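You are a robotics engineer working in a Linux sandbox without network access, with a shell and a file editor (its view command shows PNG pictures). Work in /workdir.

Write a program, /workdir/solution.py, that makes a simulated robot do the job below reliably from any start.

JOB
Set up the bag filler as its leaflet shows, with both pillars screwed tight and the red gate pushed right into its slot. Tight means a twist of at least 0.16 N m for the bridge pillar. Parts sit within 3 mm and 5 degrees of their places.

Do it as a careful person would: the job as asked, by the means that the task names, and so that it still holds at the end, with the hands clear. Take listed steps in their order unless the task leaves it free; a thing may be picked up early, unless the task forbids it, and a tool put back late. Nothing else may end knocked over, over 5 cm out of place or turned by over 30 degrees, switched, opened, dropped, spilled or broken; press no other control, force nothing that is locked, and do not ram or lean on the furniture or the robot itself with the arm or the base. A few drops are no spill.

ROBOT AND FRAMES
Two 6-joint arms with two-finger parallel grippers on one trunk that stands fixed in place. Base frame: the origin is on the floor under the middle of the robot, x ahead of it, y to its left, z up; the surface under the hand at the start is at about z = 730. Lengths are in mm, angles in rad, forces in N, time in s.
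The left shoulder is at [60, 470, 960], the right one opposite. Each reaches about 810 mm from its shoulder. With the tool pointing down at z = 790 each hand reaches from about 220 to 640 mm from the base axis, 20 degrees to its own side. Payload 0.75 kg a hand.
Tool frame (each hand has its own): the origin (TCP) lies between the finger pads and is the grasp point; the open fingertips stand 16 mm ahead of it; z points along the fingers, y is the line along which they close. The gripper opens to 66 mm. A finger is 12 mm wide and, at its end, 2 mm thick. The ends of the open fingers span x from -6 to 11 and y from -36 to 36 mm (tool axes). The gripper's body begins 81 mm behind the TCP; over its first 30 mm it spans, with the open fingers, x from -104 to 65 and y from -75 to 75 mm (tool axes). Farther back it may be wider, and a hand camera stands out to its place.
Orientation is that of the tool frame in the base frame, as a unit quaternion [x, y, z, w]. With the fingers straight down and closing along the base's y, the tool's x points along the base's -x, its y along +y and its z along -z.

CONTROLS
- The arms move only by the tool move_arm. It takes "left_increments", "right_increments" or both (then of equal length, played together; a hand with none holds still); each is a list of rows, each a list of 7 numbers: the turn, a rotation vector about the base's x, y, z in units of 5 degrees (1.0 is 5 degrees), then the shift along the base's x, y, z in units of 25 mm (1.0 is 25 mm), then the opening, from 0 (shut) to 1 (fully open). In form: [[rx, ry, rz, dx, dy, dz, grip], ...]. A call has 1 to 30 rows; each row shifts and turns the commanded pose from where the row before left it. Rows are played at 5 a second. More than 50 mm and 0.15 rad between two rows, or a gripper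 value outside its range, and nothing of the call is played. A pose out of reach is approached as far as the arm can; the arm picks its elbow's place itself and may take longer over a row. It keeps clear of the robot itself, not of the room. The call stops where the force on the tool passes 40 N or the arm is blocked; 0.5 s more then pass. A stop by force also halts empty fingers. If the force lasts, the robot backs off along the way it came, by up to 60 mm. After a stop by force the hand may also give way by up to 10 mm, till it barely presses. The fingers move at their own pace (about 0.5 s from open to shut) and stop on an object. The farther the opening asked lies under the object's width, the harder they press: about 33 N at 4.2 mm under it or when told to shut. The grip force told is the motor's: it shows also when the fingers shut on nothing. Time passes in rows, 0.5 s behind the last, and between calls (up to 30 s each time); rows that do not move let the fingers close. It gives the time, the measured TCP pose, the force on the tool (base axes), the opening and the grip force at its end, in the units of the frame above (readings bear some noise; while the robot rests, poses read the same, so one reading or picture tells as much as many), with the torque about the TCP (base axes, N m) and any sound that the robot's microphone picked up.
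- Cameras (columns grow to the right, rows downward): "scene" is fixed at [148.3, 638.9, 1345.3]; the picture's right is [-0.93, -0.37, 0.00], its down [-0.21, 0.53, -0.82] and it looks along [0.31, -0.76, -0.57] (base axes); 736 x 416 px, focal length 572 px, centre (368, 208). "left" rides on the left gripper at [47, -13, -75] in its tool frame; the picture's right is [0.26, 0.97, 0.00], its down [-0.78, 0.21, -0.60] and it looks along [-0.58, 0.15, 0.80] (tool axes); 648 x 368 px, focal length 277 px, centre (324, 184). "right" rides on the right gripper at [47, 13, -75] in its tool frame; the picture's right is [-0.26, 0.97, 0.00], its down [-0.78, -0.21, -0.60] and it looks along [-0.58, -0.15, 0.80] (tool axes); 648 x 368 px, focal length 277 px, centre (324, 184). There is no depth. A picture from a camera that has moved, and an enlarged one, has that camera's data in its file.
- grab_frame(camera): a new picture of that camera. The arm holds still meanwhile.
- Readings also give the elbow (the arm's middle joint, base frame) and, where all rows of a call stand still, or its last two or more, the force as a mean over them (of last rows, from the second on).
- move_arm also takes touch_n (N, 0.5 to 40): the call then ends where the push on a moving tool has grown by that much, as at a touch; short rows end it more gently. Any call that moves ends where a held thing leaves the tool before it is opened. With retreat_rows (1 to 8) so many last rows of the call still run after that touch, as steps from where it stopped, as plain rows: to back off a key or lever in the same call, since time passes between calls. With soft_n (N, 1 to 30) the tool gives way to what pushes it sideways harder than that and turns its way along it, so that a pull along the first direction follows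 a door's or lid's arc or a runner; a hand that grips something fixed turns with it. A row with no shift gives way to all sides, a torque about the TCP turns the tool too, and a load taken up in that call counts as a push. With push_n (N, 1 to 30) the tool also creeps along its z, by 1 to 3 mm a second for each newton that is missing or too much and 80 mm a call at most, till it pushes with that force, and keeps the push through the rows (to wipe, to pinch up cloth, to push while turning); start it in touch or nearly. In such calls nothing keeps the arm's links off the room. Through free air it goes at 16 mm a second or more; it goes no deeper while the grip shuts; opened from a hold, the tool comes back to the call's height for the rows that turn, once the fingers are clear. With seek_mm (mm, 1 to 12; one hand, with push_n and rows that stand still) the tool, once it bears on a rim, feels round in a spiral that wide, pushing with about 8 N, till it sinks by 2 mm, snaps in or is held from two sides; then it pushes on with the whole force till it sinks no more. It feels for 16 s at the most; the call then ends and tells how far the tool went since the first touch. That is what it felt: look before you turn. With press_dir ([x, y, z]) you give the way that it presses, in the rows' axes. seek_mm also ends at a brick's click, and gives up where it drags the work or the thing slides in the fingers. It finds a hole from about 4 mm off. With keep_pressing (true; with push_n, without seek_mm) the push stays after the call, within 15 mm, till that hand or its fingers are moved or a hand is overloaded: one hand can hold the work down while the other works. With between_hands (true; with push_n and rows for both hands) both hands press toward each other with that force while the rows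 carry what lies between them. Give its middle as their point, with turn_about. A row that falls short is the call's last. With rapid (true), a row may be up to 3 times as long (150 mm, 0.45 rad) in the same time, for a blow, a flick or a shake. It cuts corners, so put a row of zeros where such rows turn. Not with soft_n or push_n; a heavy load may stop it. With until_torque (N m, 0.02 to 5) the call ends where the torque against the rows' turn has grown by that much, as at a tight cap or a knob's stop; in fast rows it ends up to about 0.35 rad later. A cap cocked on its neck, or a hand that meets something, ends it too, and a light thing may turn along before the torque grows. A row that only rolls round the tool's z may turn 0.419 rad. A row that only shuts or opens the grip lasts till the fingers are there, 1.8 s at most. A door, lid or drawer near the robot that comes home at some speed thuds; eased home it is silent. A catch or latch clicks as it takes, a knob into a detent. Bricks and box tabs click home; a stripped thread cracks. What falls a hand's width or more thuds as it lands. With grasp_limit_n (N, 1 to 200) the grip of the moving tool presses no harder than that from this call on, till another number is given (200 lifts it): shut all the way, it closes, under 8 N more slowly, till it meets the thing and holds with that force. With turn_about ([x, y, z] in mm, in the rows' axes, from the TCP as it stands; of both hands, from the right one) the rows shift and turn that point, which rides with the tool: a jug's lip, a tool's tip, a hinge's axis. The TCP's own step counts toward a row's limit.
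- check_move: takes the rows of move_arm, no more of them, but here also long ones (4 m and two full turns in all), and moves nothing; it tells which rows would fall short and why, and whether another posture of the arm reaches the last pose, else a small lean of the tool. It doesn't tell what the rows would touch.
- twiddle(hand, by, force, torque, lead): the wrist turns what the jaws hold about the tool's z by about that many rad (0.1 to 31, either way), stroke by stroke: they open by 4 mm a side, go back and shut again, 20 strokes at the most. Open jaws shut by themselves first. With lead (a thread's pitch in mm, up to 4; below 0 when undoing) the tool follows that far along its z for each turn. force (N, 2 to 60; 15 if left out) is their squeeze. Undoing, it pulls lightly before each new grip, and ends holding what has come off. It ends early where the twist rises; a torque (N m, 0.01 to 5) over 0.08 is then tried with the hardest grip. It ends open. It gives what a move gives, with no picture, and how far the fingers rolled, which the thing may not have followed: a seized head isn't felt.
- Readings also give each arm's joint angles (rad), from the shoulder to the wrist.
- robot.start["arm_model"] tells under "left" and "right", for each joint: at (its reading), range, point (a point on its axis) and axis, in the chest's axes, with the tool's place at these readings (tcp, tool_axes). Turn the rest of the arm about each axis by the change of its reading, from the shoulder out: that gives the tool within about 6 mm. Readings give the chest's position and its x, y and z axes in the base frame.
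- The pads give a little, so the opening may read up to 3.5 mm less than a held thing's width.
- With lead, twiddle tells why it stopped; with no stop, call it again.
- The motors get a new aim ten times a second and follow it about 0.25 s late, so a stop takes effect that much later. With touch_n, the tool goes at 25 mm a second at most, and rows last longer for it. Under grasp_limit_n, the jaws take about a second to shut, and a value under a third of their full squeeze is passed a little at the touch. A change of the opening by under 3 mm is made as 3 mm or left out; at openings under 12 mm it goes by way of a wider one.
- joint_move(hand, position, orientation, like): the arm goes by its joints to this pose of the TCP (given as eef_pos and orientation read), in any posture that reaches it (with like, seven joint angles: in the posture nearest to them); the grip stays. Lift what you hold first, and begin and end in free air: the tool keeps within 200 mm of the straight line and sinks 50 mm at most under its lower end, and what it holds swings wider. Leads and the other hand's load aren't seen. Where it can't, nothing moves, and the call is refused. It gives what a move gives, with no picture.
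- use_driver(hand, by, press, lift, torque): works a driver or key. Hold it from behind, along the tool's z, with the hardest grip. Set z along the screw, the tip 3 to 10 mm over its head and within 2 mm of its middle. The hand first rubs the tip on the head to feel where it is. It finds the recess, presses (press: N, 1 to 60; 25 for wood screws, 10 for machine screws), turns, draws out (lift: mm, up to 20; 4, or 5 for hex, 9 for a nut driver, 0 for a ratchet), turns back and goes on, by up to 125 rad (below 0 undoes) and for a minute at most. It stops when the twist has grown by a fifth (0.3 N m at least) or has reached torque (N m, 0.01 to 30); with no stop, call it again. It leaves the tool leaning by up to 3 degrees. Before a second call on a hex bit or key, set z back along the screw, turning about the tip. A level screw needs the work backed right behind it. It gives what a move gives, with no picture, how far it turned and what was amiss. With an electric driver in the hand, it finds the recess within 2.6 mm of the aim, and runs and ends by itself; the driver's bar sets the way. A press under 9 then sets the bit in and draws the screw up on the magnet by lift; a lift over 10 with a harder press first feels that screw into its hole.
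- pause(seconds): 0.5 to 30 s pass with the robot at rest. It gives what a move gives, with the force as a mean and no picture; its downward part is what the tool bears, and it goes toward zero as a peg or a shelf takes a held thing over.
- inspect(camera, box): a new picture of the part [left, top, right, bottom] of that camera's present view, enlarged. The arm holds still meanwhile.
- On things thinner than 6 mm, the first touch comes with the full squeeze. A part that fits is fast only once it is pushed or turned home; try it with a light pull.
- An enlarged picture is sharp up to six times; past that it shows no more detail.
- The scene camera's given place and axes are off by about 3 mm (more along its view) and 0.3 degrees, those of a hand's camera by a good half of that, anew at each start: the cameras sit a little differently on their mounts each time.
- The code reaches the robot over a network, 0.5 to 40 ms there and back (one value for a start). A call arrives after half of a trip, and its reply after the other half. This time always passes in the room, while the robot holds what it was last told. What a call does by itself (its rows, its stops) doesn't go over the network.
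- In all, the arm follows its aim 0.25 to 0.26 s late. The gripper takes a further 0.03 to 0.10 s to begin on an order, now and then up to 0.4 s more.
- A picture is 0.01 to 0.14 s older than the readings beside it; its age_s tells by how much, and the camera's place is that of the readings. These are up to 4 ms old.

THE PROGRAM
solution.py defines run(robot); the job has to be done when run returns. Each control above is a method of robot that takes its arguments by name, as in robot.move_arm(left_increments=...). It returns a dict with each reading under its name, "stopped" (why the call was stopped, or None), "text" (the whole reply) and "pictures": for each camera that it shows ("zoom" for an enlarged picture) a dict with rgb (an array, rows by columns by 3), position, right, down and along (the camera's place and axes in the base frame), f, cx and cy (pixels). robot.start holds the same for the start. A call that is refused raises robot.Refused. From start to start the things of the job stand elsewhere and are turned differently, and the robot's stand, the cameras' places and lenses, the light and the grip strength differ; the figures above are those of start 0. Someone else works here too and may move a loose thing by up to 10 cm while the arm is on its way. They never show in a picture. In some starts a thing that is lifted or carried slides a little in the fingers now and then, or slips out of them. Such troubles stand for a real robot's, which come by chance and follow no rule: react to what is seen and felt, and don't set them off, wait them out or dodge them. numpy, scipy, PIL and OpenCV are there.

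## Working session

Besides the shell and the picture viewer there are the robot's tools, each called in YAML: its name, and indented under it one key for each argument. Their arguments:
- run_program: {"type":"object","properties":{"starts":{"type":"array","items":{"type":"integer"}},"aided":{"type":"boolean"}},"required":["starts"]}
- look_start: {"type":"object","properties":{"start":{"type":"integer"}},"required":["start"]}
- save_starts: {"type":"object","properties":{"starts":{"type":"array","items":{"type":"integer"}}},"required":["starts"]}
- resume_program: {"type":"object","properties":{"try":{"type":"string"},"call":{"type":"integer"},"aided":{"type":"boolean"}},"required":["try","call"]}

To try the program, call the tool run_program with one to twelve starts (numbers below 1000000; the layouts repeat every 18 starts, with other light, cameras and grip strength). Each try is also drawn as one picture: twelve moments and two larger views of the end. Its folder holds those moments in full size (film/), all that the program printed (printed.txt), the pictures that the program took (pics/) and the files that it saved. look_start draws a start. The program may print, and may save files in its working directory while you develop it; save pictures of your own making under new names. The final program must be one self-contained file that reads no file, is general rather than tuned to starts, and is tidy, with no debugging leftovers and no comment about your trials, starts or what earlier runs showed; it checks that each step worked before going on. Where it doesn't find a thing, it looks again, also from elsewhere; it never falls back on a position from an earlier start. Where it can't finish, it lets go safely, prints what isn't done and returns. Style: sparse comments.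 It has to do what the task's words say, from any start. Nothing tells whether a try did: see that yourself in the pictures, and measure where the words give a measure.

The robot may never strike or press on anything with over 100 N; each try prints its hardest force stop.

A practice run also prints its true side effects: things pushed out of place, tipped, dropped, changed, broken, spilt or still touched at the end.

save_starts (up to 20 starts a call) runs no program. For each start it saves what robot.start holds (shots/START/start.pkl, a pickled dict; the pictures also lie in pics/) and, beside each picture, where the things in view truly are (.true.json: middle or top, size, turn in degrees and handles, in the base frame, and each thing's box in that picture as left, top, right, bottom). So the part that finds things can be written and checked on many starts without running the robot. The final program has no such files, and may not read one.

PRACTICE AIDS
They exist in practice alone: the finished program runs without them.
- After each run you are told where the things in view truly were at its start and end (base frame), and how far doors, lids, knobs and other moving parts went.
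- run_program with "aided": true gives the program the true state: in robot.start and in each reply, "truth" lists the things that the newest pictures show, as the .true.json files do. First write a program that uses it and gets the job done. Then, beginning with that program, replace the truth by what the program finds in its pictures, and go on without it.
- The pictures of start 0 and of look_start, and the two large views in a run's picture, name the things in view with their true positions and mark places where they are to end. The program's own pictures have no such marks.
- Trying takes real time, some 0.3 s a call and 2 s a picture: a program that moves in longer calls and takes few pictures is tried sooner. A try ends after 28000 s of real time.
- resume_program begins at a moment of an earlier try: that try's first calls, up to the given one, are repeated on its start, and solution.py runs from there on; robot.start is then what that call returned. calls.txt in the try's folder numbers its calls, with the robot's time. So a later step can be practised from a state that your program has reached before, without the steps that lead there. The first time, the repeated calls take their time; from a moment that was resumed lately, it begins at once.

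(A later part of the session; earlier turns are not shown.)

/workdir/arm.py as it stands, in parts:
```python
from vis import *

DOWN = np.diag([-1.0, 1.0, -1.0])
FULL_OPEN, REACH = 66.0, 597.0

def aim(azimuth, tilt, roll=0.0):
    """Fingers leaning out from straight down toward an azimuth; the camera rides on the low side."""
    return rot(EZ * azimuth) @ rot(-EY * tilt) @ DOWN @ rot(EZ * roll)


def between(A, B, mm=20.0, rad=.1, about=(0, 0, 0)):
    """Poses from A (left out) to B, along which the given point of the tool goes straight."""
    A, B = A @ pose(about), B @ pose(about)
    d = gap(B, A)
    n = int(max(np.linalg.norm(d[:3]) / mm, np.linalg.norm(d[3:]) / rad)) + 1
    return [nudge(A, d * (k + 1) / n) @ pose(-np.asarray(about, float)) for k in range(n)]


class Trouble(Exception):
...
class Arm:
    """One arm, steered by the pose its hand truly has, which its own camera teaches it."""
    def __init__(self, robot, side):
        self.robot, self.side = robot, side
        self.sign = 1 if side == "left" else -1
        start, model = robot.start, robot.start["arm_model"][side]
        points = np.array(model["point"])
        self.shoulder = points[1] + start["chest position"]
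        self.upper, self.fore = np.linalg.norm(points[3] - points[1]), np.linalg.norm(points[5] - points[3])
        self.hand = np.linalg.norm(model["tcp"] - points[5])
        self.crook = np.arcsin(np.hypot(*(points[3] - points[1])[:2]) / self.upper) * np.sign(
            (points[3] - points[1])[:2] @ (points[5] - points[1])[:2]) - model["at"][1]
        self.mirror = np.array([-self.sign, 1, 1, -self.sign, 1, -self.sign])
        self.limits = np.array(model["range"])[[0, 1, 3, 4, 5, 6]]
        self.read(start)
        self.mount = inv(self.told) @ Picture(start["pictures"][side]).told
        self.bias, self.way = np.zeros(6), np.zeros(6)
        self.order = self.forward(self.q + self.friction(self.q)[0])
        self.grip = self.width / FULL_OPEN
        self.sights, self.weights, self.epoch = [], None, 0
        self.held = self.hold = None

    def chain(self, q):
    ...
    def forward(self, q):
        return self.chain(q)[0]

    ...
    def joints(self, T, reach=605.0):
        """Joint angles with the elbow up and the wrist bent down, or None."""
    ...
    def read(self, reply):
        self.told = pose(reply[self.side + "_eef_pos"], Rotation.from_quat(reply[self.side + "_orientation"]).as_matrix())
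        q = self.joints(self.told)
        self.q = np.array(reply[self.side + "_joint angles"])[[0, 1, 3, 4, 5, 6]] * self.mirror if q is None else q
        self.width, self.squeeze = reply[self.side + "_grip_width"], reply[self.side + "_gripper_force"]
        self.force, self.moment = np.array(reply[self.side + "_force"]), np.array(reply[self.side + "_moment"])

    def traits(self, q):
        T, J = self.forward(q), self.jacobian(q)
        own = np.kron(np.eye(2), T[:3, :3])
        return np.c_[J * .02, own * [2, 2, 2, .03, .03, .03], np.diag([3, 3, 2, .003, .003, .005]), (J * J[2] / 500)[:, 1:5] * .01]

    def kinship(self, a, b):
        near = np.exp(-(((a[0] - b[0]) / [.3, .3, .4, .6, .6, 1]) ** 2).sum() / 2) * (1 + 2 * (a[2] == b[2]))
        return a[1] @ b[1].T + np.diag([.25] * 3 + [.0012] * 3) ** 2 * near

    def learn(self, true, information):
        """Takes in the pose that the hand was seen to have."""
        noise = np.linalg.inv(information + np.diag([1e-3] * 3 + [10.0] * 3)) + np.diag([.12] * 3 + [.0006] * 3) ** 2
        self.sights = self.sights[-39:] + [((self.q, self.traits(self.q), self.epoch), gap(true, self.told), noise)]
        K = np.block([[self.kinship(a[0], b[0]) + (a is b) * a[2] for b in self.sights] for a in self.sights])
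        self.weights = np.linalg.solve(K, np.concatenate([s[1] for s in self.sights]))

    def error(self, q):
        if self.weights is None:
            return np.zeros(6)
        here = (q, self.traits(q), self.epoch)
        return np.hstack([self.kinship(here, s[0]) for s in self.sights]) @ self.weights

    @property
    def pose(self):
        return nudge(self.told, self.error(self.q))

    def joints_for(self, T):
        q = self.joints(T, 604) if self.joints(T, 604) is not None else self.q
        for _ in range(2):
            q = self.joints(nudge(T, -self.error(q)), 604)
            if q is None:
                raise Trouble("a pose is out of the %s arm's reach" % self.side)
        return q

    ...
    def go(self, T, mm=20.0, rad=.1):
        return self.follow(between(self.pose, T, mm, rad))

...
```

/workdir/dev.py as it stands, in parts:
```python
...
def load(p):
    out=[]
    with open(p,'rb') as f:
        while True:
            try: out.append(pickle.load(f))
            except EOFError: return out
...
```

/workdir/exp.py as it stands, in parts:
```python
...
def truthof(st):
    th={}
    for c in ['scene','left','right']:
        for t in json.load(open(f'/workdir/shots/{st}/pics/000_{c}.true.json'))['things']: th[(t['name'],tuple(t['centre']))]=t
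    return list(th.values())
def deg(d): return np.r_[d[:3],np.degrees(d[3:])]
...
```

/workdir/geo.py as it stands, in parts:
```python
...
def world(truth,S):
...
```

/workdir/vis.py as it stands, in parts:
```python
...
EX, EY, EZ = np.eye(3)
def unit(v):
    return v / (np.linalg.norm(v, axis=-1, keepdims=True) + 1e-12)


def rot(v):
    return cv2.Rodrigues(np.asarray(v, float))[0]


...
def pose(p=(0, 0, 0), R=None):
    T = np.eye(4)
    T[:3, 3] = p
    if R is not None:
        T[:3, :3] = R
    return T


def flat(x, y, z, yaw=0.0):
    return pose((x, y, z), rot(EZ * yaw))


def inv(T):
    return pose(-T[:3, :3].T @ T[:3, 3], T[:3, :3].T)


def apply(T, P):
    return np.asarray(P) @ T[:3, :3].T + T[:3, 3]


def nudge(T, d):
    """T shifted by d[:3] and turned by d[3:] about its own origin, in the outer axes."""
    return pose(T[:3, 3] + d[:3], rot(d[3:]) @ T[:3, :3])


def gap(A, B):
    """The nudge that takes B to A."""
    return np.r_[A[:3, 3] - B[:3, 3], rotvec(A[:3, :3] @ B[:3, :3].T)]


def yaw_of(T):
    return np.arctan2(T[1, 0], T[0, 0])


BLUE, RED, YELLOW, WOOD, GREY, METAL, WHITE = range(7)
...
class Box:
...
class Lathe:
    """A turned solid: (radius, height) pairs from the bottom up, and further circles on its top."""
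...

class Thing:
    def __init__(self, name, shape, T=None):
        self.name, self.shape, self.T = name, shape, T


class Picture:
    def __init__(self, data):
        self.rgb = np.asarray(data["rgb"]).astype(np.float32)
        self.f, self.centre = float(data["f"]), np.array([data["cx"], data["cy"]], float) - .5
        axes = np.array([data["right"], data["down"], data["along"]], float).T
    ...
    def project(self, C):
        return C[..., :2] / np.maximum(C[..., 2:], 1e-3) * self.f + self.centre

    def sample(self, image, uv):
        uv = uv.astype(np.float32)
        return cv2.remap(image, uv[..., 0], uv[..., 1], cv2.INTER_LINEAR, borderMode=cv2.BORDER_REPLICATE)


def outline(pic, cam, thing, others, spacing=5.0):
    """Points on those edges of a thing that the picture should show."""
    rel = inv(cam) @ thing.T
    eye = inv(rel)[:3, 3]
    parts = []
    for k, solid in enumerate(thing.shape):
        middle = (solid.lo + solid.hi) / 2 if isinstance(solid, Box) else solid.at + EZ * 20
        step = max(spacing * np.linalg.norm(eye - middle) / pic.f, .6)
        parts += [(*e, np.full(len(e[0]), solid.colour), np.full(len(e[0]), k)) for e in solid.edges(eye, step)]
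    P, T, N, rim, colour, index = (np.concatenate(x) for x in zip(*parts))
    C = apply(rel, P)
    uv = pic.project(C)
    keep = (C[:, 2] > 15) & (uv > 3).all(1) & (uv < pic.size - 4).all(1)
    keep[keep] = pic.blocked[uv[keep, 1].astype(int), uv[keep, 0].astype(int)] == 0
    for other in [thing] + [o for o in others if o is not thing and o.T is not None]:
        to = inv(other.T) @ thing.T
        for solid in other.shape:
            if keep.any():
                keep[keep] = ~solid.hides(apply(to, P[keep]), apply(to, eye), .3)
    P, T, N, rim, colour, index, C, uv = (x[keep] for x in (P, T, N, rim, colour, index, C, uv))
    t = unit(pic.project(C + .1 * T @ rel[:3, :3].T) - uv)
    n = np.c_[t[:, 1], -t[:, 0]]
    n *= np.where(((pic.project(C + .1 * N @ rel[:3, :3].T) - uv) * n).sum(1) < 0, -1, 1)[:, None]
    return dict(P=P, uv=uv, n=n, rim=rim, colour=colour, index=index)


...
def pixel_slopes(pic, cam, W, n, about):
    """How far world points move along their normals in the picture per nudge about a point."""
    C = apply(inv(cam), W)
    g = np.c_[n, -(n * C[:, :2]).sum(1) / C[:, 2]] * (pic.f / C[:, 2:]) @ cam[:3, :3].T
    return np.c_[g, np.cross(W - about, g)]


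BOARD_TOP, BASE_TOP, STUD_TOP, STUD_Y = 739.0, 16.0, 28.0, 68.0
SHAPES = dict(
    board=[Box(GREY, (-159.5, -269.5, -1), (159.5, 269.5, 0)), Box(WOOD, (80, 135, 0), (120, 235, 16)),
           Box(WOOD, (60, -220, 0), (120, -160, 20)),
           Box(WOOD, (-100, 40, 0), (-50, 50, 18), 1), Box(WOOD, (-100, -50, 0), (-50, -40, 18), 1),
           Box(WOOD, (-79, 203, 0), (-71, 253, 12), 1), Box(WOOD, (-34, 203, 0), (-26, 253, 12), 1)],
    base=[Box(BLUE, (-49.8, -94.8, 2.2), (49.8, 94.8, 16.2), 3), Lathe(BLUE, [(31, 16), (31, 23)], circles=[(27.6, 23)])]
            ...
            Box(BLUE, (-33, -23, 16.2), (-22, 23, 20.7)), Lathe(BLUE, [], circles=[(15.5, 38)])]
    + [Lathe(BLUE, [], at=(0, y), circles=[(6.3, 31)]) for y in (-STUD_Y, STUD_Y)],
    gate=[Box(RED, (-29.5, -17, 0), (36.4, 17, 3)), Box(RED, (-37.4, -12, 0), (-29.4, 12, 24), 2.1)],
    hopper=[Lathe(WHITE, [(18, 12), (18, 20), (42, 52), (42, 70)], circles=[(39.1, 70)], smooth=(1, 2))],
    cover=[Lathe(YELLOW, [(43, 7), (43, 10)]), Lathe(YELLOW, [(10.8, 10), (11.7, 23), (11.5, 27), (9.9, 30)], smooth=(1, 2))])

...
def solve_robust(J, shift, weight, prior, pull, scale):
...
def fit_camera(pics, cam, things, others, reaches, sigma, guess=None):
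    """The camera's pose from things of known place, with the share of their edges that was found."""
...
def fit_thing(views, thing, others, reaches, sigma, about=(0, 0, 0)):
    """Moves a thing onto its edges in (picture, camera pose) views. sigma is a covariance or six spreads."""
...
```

View /workdir/tmp/a.png

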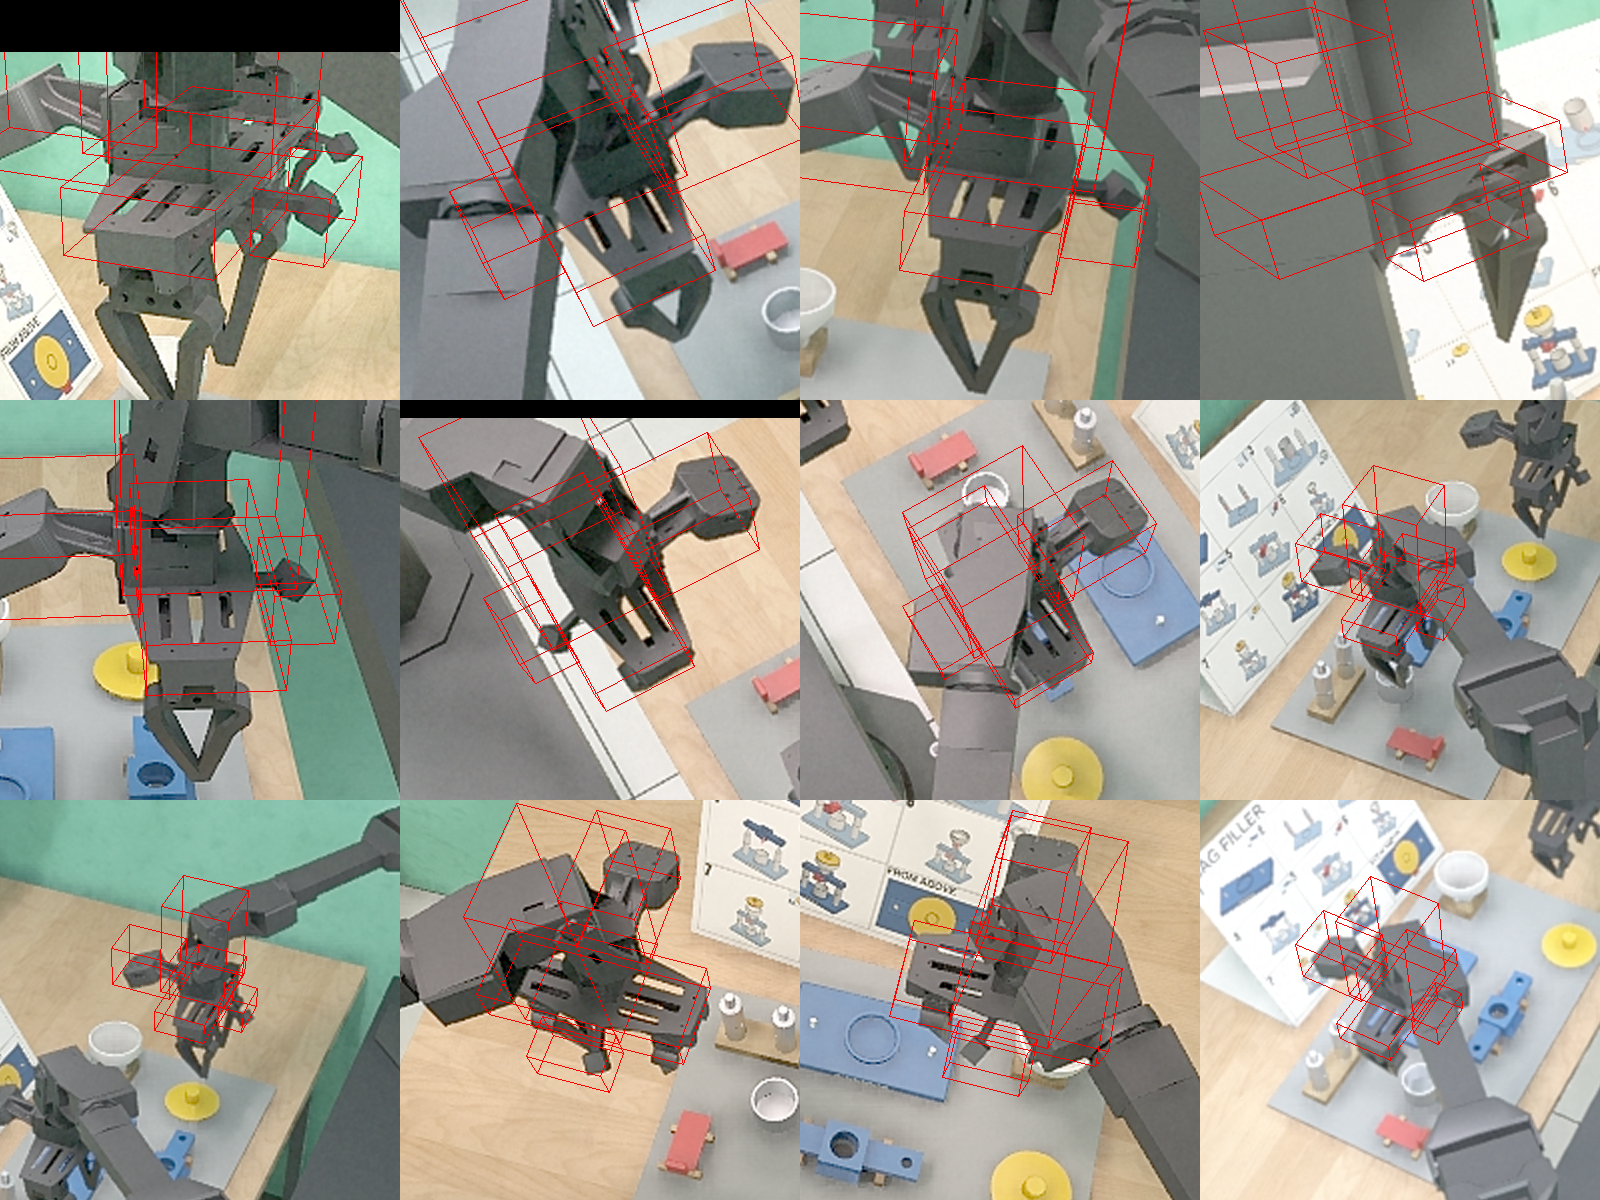

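```bash
cd /workdir && python3 - <<'E'
s=open('vis.py').read()
s=s.replace('''class Thing:
    def __init__(self, name, shape, T=None):
        self.name, self.shape, self.T = name, shape, T
''','''class Thing:
    def __init__(self, name, shape, T=None):
        self.name, self.shape, self.T = name, shape, T
        self.round = isinstance(shape[0], Lathe)

    def distance(self, P):
        P = apply(inv(self.T), P)
        return np.min([solid.distance(P) for solid in self.shape], axis=0)
''')
s+='''

# The lines of a finger's silhouette, in the same terms, with the number of points to take on each.
FINGER_LINES = [((-13.8, 3.53, -20.3), (-1, -.04, 15.08), 14), ((-1, -.04, 15.08), (8.7, .09, 15.33), 4),
                ((9.04, 3.07, 13.35), (15.5, 16.5, -18.24), 12)]


def fit_mount(pic, mount, width):
    """Where the camera truly sits on the hand, from the dark outline of the fingers."""
    ends = [(np.array(a), np.array(b), (k + 1) / (n + 1)) for a, b, n in FINGER_LINES for k in range(n)]
    P = np.array([(a + (b - a) * t + EY * width / 2) * [1, side, 1] for side in (-1, 1) for a, b, t in ends])
    T = np.array([(b - a) * [1, side, 1] for side in (-1, 1) for a, b, t in ends])
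    sides = np.repeat([-1, 1], len(ends))[:, None]
    grey, told = pic.soft.mean(2), mount
    prior = np.diag(1 / np.repeat([1.7, .003], 3) ** 2)
    for reach in (14, 9, 5, 3, 2):
        uv = pic.project(apply(inv(mount), P))
        n = unit(pic.project(apply(inv(mount), P + T * .01)) - uv)[:, ::-1] * [1, -1] * sides
        offsets = np.arange(-reach, reach + .01, .25)
        out, near, inner = (pic.sample(grey, uv[:, None] + n[:, None] * (offsets + k)[:, None]) for k in (.75, -.75, -2.5))
        S = (out - near) * (inner < 120)
        x, _ = solve_robust(-pixel_slopes(pic, mount, P, n, mount[:3, 3]), offsets[S.argmax(1)], (S.max(1) > 10) * 2.0,
                            prior, gap(told, mount), reach / 3)
        mount = nudge(mount, x)
    return mount if np.mean((np.abs(offsets[S.argmax(1)]) < 1) & (S.max(1) > 10)) > .6 else None


TINTS = {BLUE: (-1, 0, 1), RED: (1, -1, 0), YELLOW: (0, 1, -1)}
# The height within each thing at which its footprint is the easiest to spot from above.
LEVELS = dict(base=12, pillar=81, cup=37, bridge=25, gate=1.5, hopper=69, cover=8.5)


def likely_places(views, thing, floor, others, count, step=2.0):
    """Matches a thing's footprint against the pictures, warped to a view from above."""
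    level, colour = LEVELS[thing.name], thing.shape[0].colour
    X, Y = np.meshgrid(np.arange(140, 720, step), np.arange(-540, 440, step))
    W = np.dstack([X, Y, np.full(X.shape, floor + level)])

    def streaks(image):
        g = np.dstack([cv2.Sobel(image, cv2.CV_32F, *d) / 8 for d in ((1, 0), (0, 1))]) @ np.array([1, 1j])
        return g * g / (np.abs(g) ** 2 + 9)

    total, cover = np.zeros(X.shape, complex), np.full(X.shape, .3)
    for pic, cam in views:
        C = apply(inv(cam), W)
        uv = pic.project(C)
        seen = (C[..., 2] > 20) & (uv > 3).all(2) & (uv < pic.size - 4).all(2) & (pic.sample(pic.blocked, uv) == 0)
        rgb = pic.sample(pic.soft, uv)
        total += seen * (np.clip(rgb @ TINTS[colour] / (rgb.mean(2) + 20), 0, 1) if colour in TINTS else streaks(rgb.mean(2)))
        cover += seen
    taken = np.zeros(X.shape, bool)
    for other in others:
        if other.T is not None and other.name in LEVELS and other is not thing:
            at = np.dstack([X, Y, np.full(X.shape, other.T[2, 3] + LEVELS[other.name])])
            taken |= other.distance(at.reshape(-1, 3)).reshape(X.shape) < 4
    image = total / cover * ~taken
    span = np.arange(-120, 121, step) if not thing.round else np.arange(-60, 61, step)
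    patch = np.dstack([*np.meshgrid(span, span), np.full((len(span),) * 2, level)])
    yaws = [0.0] if thing.round else np.radians(np.arange(-90, 90, 7.5))
    scores = []
    for yaw in yaws:
        d = Thing("", thing.shape, flat(0, 0, 0, yaw)).distance(patch.reshape(-1, 3)).reshape(patch.shape[:2])
        if colour in TINTS:
            inside, around = d <= 0, (d > 4) & (d < 14)
            kernel = inside / inside.sum() - .7 * around / around.sum()
        else:
            kernel = np.conj(streaks(cv2.GaussianBlur((d <= 0) * np.float32(20), (0, 0), .7)))
        scores.append(cv2.filter2D(image.real, -1, kernel.real + 0.0, borderType=cv2.BORDER_CONSTANT)
                      - cv2.filter2D(image.imag, -1, kernel.imag + 0.0, borderType=cv2.BORDER_CONSTANT))
    best, turn = np.where(taken, -1, np.max(scores, axis=0)), np.argmax(scores, axis=0)
    places = []
    for _ in range(count):
        k = np.unravel_index(best.argmax(), best.shape)
        places += [flat(X[k], Y[k], floor, yaws[turn[k]] + half) for half in ([0] if thing.round else [0, np.pi])]
        best[np.hypot(X - X[k], Y - Y[k]) < 25] = -1
    return places
'''
open('vis.py','w').write(s)
E
cat > s1.py <<'E'
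import pickle,time
from exp import *
for st in range(18):
    s=pickle.load(open(f'shots/{st}/start.pkl','rb')); W=world(truthof(st),SHAPES); tb=[w for w in W if w.name=='base'][0]
    for c in('scene',):
        p=Picture(s['pictures'][c]); t0=time.time(); res=[]
        for T in likely_places([(p,p.told)],Thing('base',SHAPES['base']),739,[],2):
            base=Thing('base',SHAPES['base'],T); board=Thing('board',SHAPES['board'],T@pose((-60,0,0)))
            fit_thing([(p,p.told)],base,[],(10,6,4),(10,10,.1,1e-3,1e-3,.1)); board.T=base.T@pose((-60,0,0))
            cam,H,share,count=fit_camera([p],p.told,[base,board],[base,board],(6,4,3,2.5),(10,.01))
            res.append((round(share,2),count,deg(gap(p.told@inv(cam)@base.T,tb.T))))
        res.sort(key=lambda r:-r[0]*r[1]); print(st,c,res[0],[r[:2] for r in res[1:]],round(time.time()-t0,1))
E
python3 s1.py | sed 's/np.float64//g;s/np.int64//g'
```

```text
0 scene ((0.77), (477), array([-3.67,  2.68, -2.98,  0.06,  0.01, -0.02])) [((0.46), (287)), ((0.36), (223)), ((0.2), (121))] 0.6
1 scene ((0.78), (429), array([ 7.72,  1.26, -2.47, -0.01,  0.  , -0.17])) [((0.43), (230)), ((0.32), (181)), ((0.12), (69))] 0.6
2 scene ((0.83), (515), array([ 2.  , -5.59,  0.25, -0.21, -0.05,  0.14])) [((0.49), (295)), ((0.32), (190)), ((0.23), (136))] 0.6
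3 scene ((0.68), (412), array([-0.79, -1.93, -1.95,  0.11, -0.04, -0.1 ])) [((0.34), (204)), ((0.3), (182)), ((0.14), (88))] 0.6
4 scene ((0.76), (430), array([ 1.39, -0.18,  3.6 , -0.18,  0.21,  0.05])) [((0.4), (226)), ((0.32), (181)), ((0.21), (118))] 0.6
5 scene ((0.68), (309), array([ 3.93, -0.23,  1.06, -0.1 , -0.  ,  0.01])) [((0.39), (179)), ((0.31), (143)), ((0.16), (73))] 0.6
6 scene ((0.19), (73), array([-83.42,  10.14,   0.4 ,  -0.01,   0.01, 127.72])) [((0.17), (66)), ((0.14), (53)), ((0.14), (52))] 0.6
7 scene ((0.77), (357), array([ 3.66, -3.05,  1.15, -0.02,  0.07,  0.17])) [((0.45), (209)), ((0.33), (149)), ((0.17), (74))] 0.6
8 scene ((0.46), (174), array([-126.02,   11.17,    0.09,    0.26,    0.25, -179.71])) [((0.22), (85)), ((0.21), (82)), ((0.18), (62))] 0.6
9 scene ((0.87), (413), array([-3.16,  4.8 , -5.06,  0.02,  0.05, -0.23])) [((0.47), (225)), ((0.36), (168)), ((0.15), (71))] 0.6
10 scene ((0.72), (306), array([ 5.33, -9.9 , -3.62, -0.05,  0.03,  0.09])) [((0.29), (122)), ((0.24), (108)), ((0.15), (62))] 0.6
11 scene ((0.79), (302), array([ -2.29, -10.84,   3.58,  -0.11,   0.01,   0.16])) [((0.79), (300)), ((0.39), (149)), ((0.39), (147))] 0.6
12 scene ((0.65), (305), array([ 6.74,  2.87, -1.02, -0.1 , -0.13, -0.05])) [((0.4), (188)), ((0.29), (131)), ((0.16), (72))] 0.6
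13 scene ((0.79), (483), array([ 0.38,  4.52, -2.5 ,  0.16, -0.12,  0.01])) [((0.43), (267)), ((0.32), (195)), ((0.15), (92))] 0.6
14 scene ((0.82), (314), array([-0.56,  9.  , -4.71,  0.05,  0.13,  0.09])) [((0.72), (281)), ((0.36), (137)), ((0.24), (93))] 0.6
15 scene ((0.74), (347), array([-1.66,  6.46,  1.1 ,  0.09, -0.02,  0.09])) [((0.42), (199)), ((0.29), (130)), ((0.16), (72))] 0.6
16 scene ((0.65), (242), array([-0.43, -7.75,  1.03, -0.25,  0.16, -0.4 ])) [((0.44), (162)), ((0.33), (117)), ((0.22), (80))] 0.6
17 scene ((0.82), (461), array([-0.39,  3.24,  0.95,  0.11, -0.07, -0.17])) [((0.42), (239)), ((0.35), (218)), ((0.17), (104))] 0.6
```

```bash
cd /workdir && python3 - <<'E'
s=open('vis.py').read()
s=s.replace('''    for k, solid in enumerate(thing.shape):
        middle =''','''    for k, solid in enumerate(thing.shape):
        if solid.colour is None:
            continue
        middle =''')
s=s.replace('''    + [Lathe(BLUE, [], at=(0, y), circles=[(6.3, 31)]) for y in (-STUD_Y, STUD_Y)],''','''    + [Lathe(BLUE, [], at=(0, y), circles=[(6.3, 31)]) for y in (-STUD_Y, STUD_Y)] + [Lathe(None, [(15, 0), (15, 16)])],''')
s=s.replace('''circles=[(39.1, 70)], smooth=(1, 2))],''','''circles=[(39.1, 70)], smooth=(1, 2)),
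            Lathe(None, [(15, 0), (15, 12)])],''')
s=s.replace('''(9.9, 30)], smooth=(1, 2))])''','''(9.9, 30)], smooth=(1, 2)),
           Lathe(None, [(38, 0), (38, 7)])])''')
open('vis.py','w').write(s)

s=open('arm.py').read()
s=s.replace('FULL_OPEN, REACH = 66.0, 597.0','FULL_OPEN, REACH = 66.0, 592.0')
s=s.replace('''        return np.c_[J * .02, own * [2, 2, 2, .03, .03, .03], np.diag([3, 3, 2, .003, .003, .005]), (J * J[2] / 500)[:, 1:5] * .01]

    def kinship(self, a, b):
        near = np.exp(-(((a[0] - b[0]) / [.3, .3, .4, .6, .6, 1]) ** 2).sum() / 2) * (1 + 2 * (a[2] == b[2]))
        return a[1] @ b[1].T + np.diag([.25] * 3 + [.0012] * 3) ** 2 * near
''','''        swivel = np.r_[np.cross(EZ, T[:3, 3] - EX * 450), EZ]
        return np.c_[J * .02, own * [1, 1, 1, .03, .03, .03], np.diag([6, 6, 3, .003, .003, .003]), swivel * .015,
                     (J * J[2] / 500)[:, 1:5] * .01]

    def nearness(self, q, epoch):
        qs, epochs = (np.array([s[k] for s in self.sights]) for k in ("q", "epoch"))
        return np.exp(-(((qs - q) / [.3, .3, .4, .6, .6, 1]) ** 2).sum(1) / 2) * (1 + 2 * (epochs == epoch))
''')
a=s.index('        self.sights = self.sights[-39:]'); b=s.index('    @property')
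s=s[:a]+'''        sight = dict(q=self.q, epoch=self.epoch, traits=self.traits(self.q), error=gap(true, self.told), noise=noise)
        self.sights = self.sights[:4] + self.sights[4:][-55:] + [sight]
        F = np.vstack([s["traits"] for s in self.sights])
        K = F @ F.T + np.kron([self.nearness(s["q"], s["epoch"]) for s in self.sights], np.diag(RIPPLE ** 2))
        weights = np.linalg.solve(K + block_diag(*(s["noise"] for s in self.sights)), np.concatenate([s["error"] for s in self.sights]))
        self.trend, self.ripples = F.T @ weights, weights.reshape(-1, 6) * RIPPLE ** 2

    def error(self, q):
        """How far the hand truly is from where these joint angles put it."""
        return self.traits(q) @ self.trend + self.nearness(q, self.epoch) @ self.ripples if self.sights else np.zeros(6)

'''+s[b:]
s=s.replace('self.sights, self.weights, self.epoch = [], None, 0','self.sights, self.trend, self.ripples, self.epoch = [], None, None, 0')
s=s.replace('FULL_OPEN, REACH = 66.0, 592.0','FULL_OPEN, REACH = 66.0, 592.0\nRIPPLE = np.repeat([.25, .0012], 3)')
s=s.replace('from vis import *','from vis import *\nfrom scipy.linalg import block_diag')
open('arm.py','w').write(s)
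E
cat > plan.py <<'E'
from arm import *
from collections import namedtuple
from functools import lru_cache

PAD = np.array([2.0, 0.0, 8.0])
LIFT = 45.0
Grip = namedtuple("Grip", "point heading width opening")
Stage = namedtuple("Stage", "cost arm grip tool pick place")
GRIPS = dict(pillar=[Grip((0, 0, 62), 0, 24, 44)], cup=[Grip((0, 0, 28), 0, 51, 66)],
             bridge=[Grip((0, 0, 34), side * np.pi / 2, 46, 64) for side in (-1, 1)],
             gate=[Grip((-33.4, 0, 16), 0, 24, 42)],
             hopper=[Grip((0, side * 40.5, 62), 0, 3, 20) for side in (-1, 1)], cover=[Grip((0, 0, 22.5), 0, 23, 44)])
HAND = [Box(None, (-33, -76, -108), (33, 76, -79)), Box(None, (33, -28, -100), (66, 28, -70)),
        Box(None, (-112, -28, -150), (-33, 28, -92)), Box(None, (-42, -35, -235), (42, 35, -108))]


def grid(lo, hi, step):
    axes = [np.linspace(a, b, int((b - a) / step) + 2) for a, b in zip(lo, hi)]
    return np.stack(np.meshgrid(*axes), -1).reshape(-1, len(axes))


@lru_cache(None)
def hand_points(opening):
    points = [P[box.distance(P) > -.1] for box, step in zip(HAND, (11, 11, 16, 24)) for P in [grid(box.lo, box.hi, step)]]
    for z in np.r_[np.arange(-80, -10, 10), np.arange(-14, 17, 6)]:
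        lo = np.interp(z, (-62, -44, 0, 16), (-33, -28, -7, -6)), 0
        hi = np.interp(z, (-52, -44, 16), (31, 23, 11)), np.interp(z, (-66, -44, -18, 16), (27, 22, 17, 3))
        P = np.insert(grid(lo, hi, 12), 2, z, axis=1) + EY * opening / 2
        points += [P, P * [1, -1, 1]]
    return np.vstack(points)


@lru_cache(None)
def part_points(name):
    P = grid((-46, -86, 0), (46, 86, 100), 5)
    return P[np.abs(Thing(name, SHAPES[name], np.eye(4)).distance(P)) < 1.8][::2]


def clearance(P, things):
    P = P[P[:, 2] < BOARD_TOP + 290]
    best = 50.0
    for thing in things:
        near = P if thing.name not in LEVELS else P[np.linalg.norm(P - thing.T[:3, 3] - EZ * 35, axis=1) < 125 + best]
        if len(near):
            best = min(best, thing.distance(near).min())
    return best


def tool_on(grip, tilt):
    """The tool's pose in the frame of the part that it grips."""
    return pose(grip.point, aim(grip.heading, tilt)) @ pose(-PAD)


def raised(T, by):
    return pose(EZ * by) @ T


def strain(arm, T):
    """How awkward a pose, and the way straight up from it, is for an arm; inf if out of reach."""
    T = nudge(T, -arm.offset)
    stretch = np.linalg.norm(raised(T, LIFT)[:3, 3] - T[:3, 2] * arm.hand - arm.shoulder)
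    q = arm.joints(T) if stretch < REACH else None
    if q is None or q[4] < .4 or (q < arm.limits[:, 0] + .2).any() or (q > arm.limits[:, 1] - .2).any():
        return np.inf
    return (max(stretch - 570, 0) / 25) ** 2 + .5 * q[3] ** 2 + .15 * q[5] ** 2


def crowding(T, opening, things):
    room = min(clearance(apply(raised(T, by), hand_points(opening)), things) for by in (0, LIFT * .6))
    return (max(11 - room, 0) / 5) ** 2 if room > 3.5 else np.inf


def best_turn(arm, T, thing, grip, tool, things, bound):
    """The easiest way for an arm to be at a part; round ones can be taken from any side."""
    options = [T @ flat(0, 0, 0, a) for a in (np.radians(np.arange(0, 360, 12)) if thing.round else [0])]
    best = bound, None
    for cost, k in sorted((strain(arm, option @ tool), k) for k, option in enumerate(options)):
        if cost >= best[0]:
            break
        cost += crowding(options[k] @ tool, grip.opening, things)
        if cost < best[0]:
            best = cost, options[k]
    return best


def plan_stage(arms, thing, start, end, things, bound=14.0):
    """The best arm and grip to carry a part from one pose to another without letting go."""
    best = Stage(bound, *[None] * 5)
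    for tilt in np.radians(np.arange(0, 43, 6)):
        lean = (tilt / .42) ** 2
        for arm in arms:
            for grip in GRIPS[thing.name]:
                tool = tool_on(grip, tilt)
                first, place = best_turn(arm, end, thing, grip, tool, things, best.cost - lean)
                if place is not None:
                    second, pick = best_turn(arm, start, thing, grip, tool, things, best.cost - lean - first)
                    if pick is not None:
                        best = Stage(lean + first + second, arm, grip, tool, pick, place)
    return best if best.arm else None


def free_spots(thing, board, things):
    """Poses in which a part can be set down on the board."""
    if thing.name == "bridge":
        return [board.T @ flat(-75, 0, 2)]
    if thing.name == "hopper":
        return [board.T @ flat(90, -190, 8)]
    outline_ = part_points(thing.name)[::3] * [1, 1, 0] + EZ * 19
    spots = [board.T @ flat(x, y, 0) for x, y in grid((-115, -225), (115, 225), 20)]
    return [T for T in spots if clearance(apply(T, outline_), things) > 18.5]


def plan_move(arms, thing, end, board, things):
    """One stage, or two with the part set down between them."""
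    direct = plan_stage(arms, thing, thing.T, end, things)
    best = (direct.cost, [direct]) if direct else (24.0, None)
    if best[0] > 3.5:
        spots = sorted(free_spots(thing, board, things),
                       key=lambda T: max(np.linalg.norm((T[:3, 3] - arm.shoulder)[:2]) for arm in arms))
        tried = []
        for spot in spots:
            if len(tried) < 8 and all(np.linalg.norm(spot[:3, 3] - other) > 35 for other in tried):
                tried.append(spot[:3, 3])
                second = plan_stage(arms, thing, spot, end, things, best[0] - 3)
                first = second and plan_stage(arms, thing, thing.T, spot, things, best[0] - 3 - second.cost)
                if first:
                    best = first.cost + second.cost + 3, [first, second]
    return best


def plan_strokes(arms, seat, things):
    """The arm, the lean and the range of headings with which to screw a pillar down."""
    grip, best = GRIPS["pillar"][0], (np.inf,)
    for tilt in np.radians(np.arange(0, 43, 4)):
        tool = tool_on(grip, tilt)
        for arm in arms:
            outward = np.arctan2(*(seat[:3, 3] - arm.shoulder)[1::-1]) - yaw_of(seat)
            headings = outward + np.radians(np.arange(85, -86, -10))
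            poses = [seat @ flat(0, 0, 0, a) @ tool for a in headings]
            if (tilt / .3) ** 2 >= best[0]:
                continue
            costs = [strain(arm, T) for T in poses]
            costs = [c + crowding(T, 40, things) if c < np.inf else c for c, T in zip(costs, poses)]
            for i in range(len(poses)):
                for j in range(i + 4, len(poses)):
                    sweep = headings[i] - headings[j]
                    cost = (tilt / .3) ** 2 + max(costs[i:j + 1]) + 4 / sweep + sweep * np.sin(tilt)
                    if cost < best[0]:
                        best = cost, arm, tool, headings[i], sweep
    if len(best) == 1:
        raise Trouble("no arm can turn the pillar")
    return best[1:]


def in_reach(arm, T, reach=REACH - 6):
    """The pose, drawn in toward the shoulder if it has to be."""
    w = T[:3, 3] - arm.offset[:3] - rot(-arm.offset[3:]) @ T[:3, 2] * arm.hand - arm.shoulder
    spare = np.sqrt(max(reach ** 2 - w[2] ** 2, 1)) / np.hypot(*w[:2]) - 1
    return pose(w * [1, 1, 0] * min(spare, 0)) @ T


def plan_route(arm, goal, things):
    """Joint angles up, across and down to a pose, as low as leaves room."""
    start = arm.pose
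    points = hand_points(int(arm.width))
    if arm.held:
        points = np.vstack([points, apply(arm.hold, part_points(arm.held.name))])
    ends = [(T[:3, 3], clearance(apply(T, points), things)) for T in (start, goal)]
    best = -np.inf, None
    for z in min(start[2, 3], goal[2, 3]) + np.arange(0, 300, 25):
        corners = [start] + [in_reach(arm, raised(T, z - T[2, 3])) if z > T[2, 3] + 1 else T for T in (start, goal)] + [goal]
        qs, poses = [], []
        for k, (A, B) in enumerate(zip(corners, corners[1:])):
            if k == 1:
                qa, qb = arm.joints_for(A), arm.joints_for(B)
                n = int(max(np.linalg.norm(A[:3, 3] - B[:3, 3]) / 22, np.abs(qb - qa).max() / .11)) + 1
                leg = [qa + (qb - qa) * (1 - np.cos(np.pi * (i + 1) / (n + 1))) / (1 - np.cos(np.pi * n / (n + 1))) for i in range(n)]
            else:
                leg = [arm.joints_for(T) for T in between(A, B, 16)] if A is not B else []
            qs += leg
        poses = [nudge(arm.forward(q), arm.error(q)) for q in qs]
        spare = min(clearance(apply(T, points), things)
                    - min(18, *(room - 2 + .1 * np.linalg.norm(T[:3, 3] - at) for at, room in ends)) for T in poses)
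        if spare > best[0] + .5:
            best = spare, qs
        if spare >= 0:
            break
    if best[0] < -10:
        raise Trouble("the %s arm has no free way" % arm.side)
    return best[1]
E
python3 - <<'E'
s=open('/workdir/arm.py').read()
s=s.replace('''        self.held = self.hold = None
''','''        self.offset = np.zeros(6)
        self.held = self.hold = None
''')
s=s.replace('''weights.reshape(-1, 6) * RIPPLE ** 2
''','''weights.reshape(-1, 6) * RIPPLE ** 2
        self.offset = np.mean([s["error"] for s in self.sights], axis=0)
''')
open('/workdir/arm.py','w').write(s)
E
cat > p1.py <<'E'
import pickle,time,sys
from exp import *; from plan import *
class Fake:
    def __init__(s,st): s.start=pickle.load(open(f'shots/{st}/start.pkl','rb'))
def show(c,ss):
    if not ss: return 'NONE'
    return '%.1f '%c+' | '.join('%s t%d az%d>%d (%d,%d)'%(s.arm.side[0],round(np.degrees(np.arccos(np.clip(-s.tool[2,2],-1,1)))),np.degrees(yaw_of(s.pick)+s.grip.heading),np.degrees(yaw_of(s.place)+s.grip.heading),*s.place[:2,3]) for s in ss)
for st in (map(int,sys.argv[1:]) if len(sys.argv)>1 else range(18)):
    r=Fake(st); arms=[Arm(r,'left'),Arm(r,'right')]; W=world(truthof(st),SHAPES); T={w.name:w for w in W}; base=T['base']; board=T['board']
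    if len(W)<9: print(st,'missing',len(W)); continue
    walls=[Thing('table',[Box(None,(-900,-900,-90),(900,900,-9))],board.T),Thing('leaflet',[Box(None,(0,-600,-50),(300,600,400))],board.T@pose((168,0,0),rot(EY*.42)))]
    print('start',st,board.T[:2,3]); t0=time.time()
    P=sorted([w for w in W if w.name=='pillar'],key=lambda t:t.T[1,3])
    for th,tg in [(P[0],(0,-68,16)),(P[1],(0,68,16)),(T['cup'],(0,0,16)),(T['bridge'],(0,0,82)),(T['gate'],(-18,0,102.7)),(T['hopper'],(0,0,108)),(T['cover'],(0,0,171))]:
        others=[w for w in W if w is not th]+walls; end=base.T@pose(tg)
        c,ss=plan_move(arms,th,end,board,others); msg=show(c,ss)
        if th.name=='pillar':
            a,tool,h,sw=plan_strokes(arms,end,others); msg+='   screw %s t%d from %d by %d'%(a.side[0],round(np.degrees(np.arccos(np.clip(-tool[2,2],-1,1)))),np.degrees(h),round(np.degrees(sw)))
        print('   ',th.name,msg); th.T=end
    print('   ',round(time.time()-t0,1),'s')
E
python3 p1.py
```

```text
start 0 [400. -50.]
    pillar 3.1 l t6 az-48>-59 (285,57) | r t6 az72>36 (460,-118)   screw r t0 from 126 by 170
    pillar 0.3 l t12 az-36>-48 (460,18)   screw l t12 from 6 by 110
    cup 4.3 l t0 az-48>-59 (285,77) | r t6 az72>48 (460,-50)
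    bridge 0.5 r t12 az90>90 (460,-50)
    gate 4.7 l t0 az0>0 (323,38) | r t0 az0>0 (442,-50)
    hopper 0.2 r t6 az24>0 (460,-50)
    cover 1.7 r t12 az9>48 (460,-50)
    3.8 s
start 1 [450. -50.]
    pillar 3.4 l t12 az-48>-59 (335,38) | r t6 az59>36 (510,-118)   screw r t0 from 123 by 170
    pillar 0.9 l t18 az-36>-48 (510,18)   screw l t24 from -10 by 70
    cup 5.6 r t42 az80>0 (510,-50)
    bridge 3.8 r t18 az176>90 (510,-50)
    gate 5.3 l t0 az0>0 (335,38) | r t6 az0>0 (492,-50)
    hopper 0.7 r t18 az24>24 (510,-50)
    cover 3.5 r t24 az101>48 (510,-50)
    4.0 s
start 2 [ 400. -100.]
    pillar 3.1 r t36 az48>108 (460,-168)   screw r t0 from 122 by 170
    pillar 1.0 l t24 az-36>-48 (460,-32)   screw r t8 from 102 by 110
    cup 3.7 r t12 az36>36 (380,-227) | r t0 az36>48 (460,-100)
    bridge 0.1 r t0 az86>90 (460,-100)
    gate 4.6 l t0 az0>0 (361,27) | r t0 az0>0 (442,-100)
    hopper 0.0 r t0 az12>24 (460,-100)
    cover 0.8 r t6 az48>48 (460,-100)
    4.6 s
start 3 [400.   0.]
    pillar 2.0 l t30 az0>-48 (460,-68)   screw r t0 from 130 by 170
    pillar 0.1 l t6 az-36>-48 (460,68)   screw l t0 from 39 by 170
    cup 6.1 l t42 az-156>0 (460,0)
    bridge 1.3 l t18 az-90>-90 (460,0)
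    gate 1.2 l t12 az0>0 (442,0)
    hopper 0.7 r t18 az24>24 (460,0)
    cover 3.5 r t24 az84>48 (460,0)
    3.5 s
start 4 [450.   0.]
    pillar 3.9 l t42 az36>-48 (510,-68)   screw r t12 from 96 by 110
    pillar 0.3 l t12 az-23>-36 (510,68)   screw l t12 from 13 by 110
    cup NONE
    bridge 3.5 l t36 az-90>-90 (510,0)
    gate 4.7 l t30 az0>0 (492,0)
    hopper 1.6 r t24 az24>24 (510,0)
    cover 4.7 r t30 az-47>48 (510,0)
    3.3 s
start 5 [450. -50.]
    pillar 3.6 l t12 az-48>-59 (335,57) | r t12 az59>36 (510,-118)   screw r t0 from 123 by 170
    pillar 0.9 l t18 az-36>-48 (510,18)   screw l t24 from -10 by 70
    cup 8.6 l t0 az-48>-59 (411,77) | r t42 az36>0 (510,-50)
    bridge 1.6 r t24 az90>90 (510,-50)
    gate 5.3 l t0 az0>0 (335,38) | r t6 az0>0 (492,-50)
    hopper 0.7 r t18 az24>24 (510,-50)
    cover 3.5 r t24 az-24>48 (510,-50)
    4.5 s
start 6 [ 450. -100.]
    pillar 4.4 l t24 az-12>-59 (335,7) | r t0 az59>36 (510,-168)   screw r t0 from 118 by 170
    pillar 1.7 l t30 az-36>-48 (510,-32)   screw r t20 from 89 by 90
    cup 4.5 l t12 az-43>-59 (335,27) | r t6 az59>48 (510,-100)
    bridge 0.6 r t12 az90>90 (510,-100)
    gate 4.6 l t0 az0>0 (373,7) | r t0 az0>0 (492,-100)
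    hopper 0.2 r t6 az24>84 (510,-100)
    cover 1.7 r t12 az35>36 (510,-100)
    3.9 s
start 7 [ 400. -150.]
    pillar 1.0 r t24 az48>36 (460,-218)   screw r t0 from 117 by 170
    pillar 2.5 l t36 az-59>-59 (460,-82)   screw r t0 from 129 by 170
    cup 1.3 r t6 az72>48 (460,-150)
    bridge 0.2 r t0 az90>90 (460,-150)
    gate 4.6 l t0 az0>0 (400,-3) | r t0 az0>0 (442,-150)
    hopper 0.0 r t0 az12>36 (460,-150)
    cover 0.5 r t0 az17>36 (460,-150)
    1.9 s
start 8 [450. -50.]
    pillar 3.6 l t12 az-48>-59 (335,57) | r t12 az59>36 (510,-118)   screw r t0 from 123 by 170
    pillar 0.9 l t18 az-36>-48 (510,18)   screw l t24 from -10 by 70
    cup 8.6 l t0 az-48>-59 (411,77) | r t42 az36>0 (510,-50)
    bridge 1.6 r t24 az90>90 (510,-50)
    gate 5.3 l t0 az0>0 (335,38) | r t6 az0>0 (492,-50)
    hopper 0.7 r t18 az24>24 (510,-50)
    cover 3.6 r t24 az-36>48 (510,-50)
    4.4 s
start 9 [ 400. -100.]
    pillar 3.1 r t36 az48>108 (460,-168)   screw r t0 from 122 by 170
    pillar 1.0 l t24 az-36>-48 (460,-32)   screw r t8 from 102 by 110
    cup 3.4 l t0 az-48>-59 (285,27) | r t0 az59>48 (460,-100)
    bridge 0.2 r t0 az90>90 (460,-100)
    gate 4.6 l t0 az0>0 (361,27) | r t0 az0>0 (442,-100)
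    hopper 0.0 r t0 az12>24 (460,-100)
    cover 0.8 r t6 az28>48 (460,-100)
    3.7 s
start 10 [450. -50.]
    pillar 3.4 l t12 az-48>-59 (335,38) | r t6 az59>36 (510,-118)   screw r t0 from 123 by 170
    pillar 0.9 l t18 az-36>-48 (510,18)   screw l t24 from -10 by 70
    cup 6.0 r t42 az72>0 (510,-50)
    bridge 5.6 r t0 az47>-90 (375,-50) | r t24 az90>90 (510,-50)
    gate 5.3 l t0 az0>0 (335,38) | r t6 az0>0 (492,-50)
    hopper 0.7 r t18 az24>24 (510,-50)
    cover 3.4 r t24 az5>48 (510,-50)
    3.7 s
start 11 [ 400. -100.]
    pillar 3.1 r t36 az48>108 (460,-168)   screw r t0 from 122 by 170
    pillar 1.0 l t24 az-36>-48 (460,-32)   screw r t8 from 102 by 110
    cup 3.4 l t0 az-50>-59 (285,27) | r t0 az59>48 (460,-100)
    bridge 0.2 r t0 az90>90 (460,-100)
    gate 4.6 l t0 az0>0 (361,27) | r t0 az0>0 (442,-100)
    hopper 0.0 r t0 az12>24 (460,-100)
    cover 0.8 r t6 az25>48 (460,-100)
    4.0 s
start 12 [400.   0.]
    pillar 2.0 l t30 az0>-48 (460,-68)   screw r t0 from 130 by 170
    pillar 0.1 l t6 az-36>-48 (460,68)   screw l t0 from 39 by 170
    cup 6.0 l t42 az-151>0 (460,0)
    bridge 5.3 r t0 az-85>90 (325,0) | r t18 az90>90 (460,0)
    gate 1.2 l t12 az0>0 (442,0)
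    hopper 0.7 r t18 az24>24 (460,0)
    cover 3.6 r t24 az-21>48 (460,0)
    4.3 s
start 13 [ 400. -100.]
    pillar 3.1 r t36 az48>108 (460,-168)   screw r t0 from 122 by 170
    pillar 1.0 l t24 az-36>-48 (460,-32)   screw r t8 from 102 by 110
    cup 3.4 l t0 az-48>-59 (285,27) | r t0 az59>48 (460,-100)
    bridge 0.2 r t0 az90>90 (460,-100)
    gate 4.6 l t0 az0>0 (361,27) | r t0 az0>0 (442,-100)
    hopper 0.0 r t0 az12>24 (460,-100)
    cover 0.8 r t6 az31>48 (460,-100)
    3.4 s
start 14 [450.   0.]
    pillar 3.5 l t12 az-48>-48 (411,-9) | r t12 az48>36 (510,-68)   screw r t12 from 96 by 110
    pillar 0.3 l t12 az-23>-36 (510,68)   screw l t12 from 13 by 110
    cup NONE
    bridge 7.4 r t0 az-81>90 (375,0) | l t36 az-90>-90 (510,0)
    gate 4.7 l t30 az0>0 (492,0)
    hopper 1.6 r t24 az24>24 (510,0)
    cover 4.6 r t30 az111>48 (510,0)
    3.6 s
start 15 [ 450. -100.]
    pillar 4.5 l t24 az-12>-59 (392,7) | r t6 az59>36 (510,-168)   screw r t0 from 118 by 170
    pillar 1.7 l t30 az-36>-48 (510,-32)   screw r t20 from 89 by 90
    cup 1.3 r t6 az69>48 (510,-100)
    bridge 1.6 r t12 az267>90 (510,-100)
    gate 4.6 l t0 az0>0 (373,7) | r t0 az0>0 (492,-100)
    hopper 0.2 r t6 az24>84 (510,-100)
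    cover 2.1 r t12 az-20>36 (510,-100)
    2.1 s
start 16 [ 450. -150.]
    pillar 3.0 r t36 az48>0 (510,-218)   screw r t0 from 114 by 170
    pillar 4.0 l t18 az-36>-59 (335,-3) | r t12 az59>36 (510,-82)   screw r t8 from 95 by 110
    cup 3.5 l t6 az-48>-59 (335,-3) | r t0 az59>48 (510,-150)
    bridge 0.7 r t0 az62>-90 (510,-150)
    gate 4.6 l t0 az0>0 (373,-3) | r t0 az0>0 (492,-150)
    hopper 0.0 r t0 az12>0 (510,-150)
    cover 0.9 r t6 az35>36 (510,-150)
    4.2 s
start 17 [ 400. -100.]
    pillar 3.1 r t36 az48>108 (460,-168)   screw r t0 from 122 by 170
    pillar 1.0 l t24 az-36>-48 (460,-32)   screw r t8 from 102 by 110
    cup 3.4 l t0 az-48>-59 (285,27) | r t0 az59>48 (460,-100)
    bridge 0.2 r t0 az90>90 (460,-100)
    gate 4.6 l t0 az0>0 (361,27) | r t0 az0>0 (442,-100)
    hopper 0.0 r t0 az12>24 (460,-100)
    cover 0.8 r t6 az38>48 (460,-100)
    3.3 s
```

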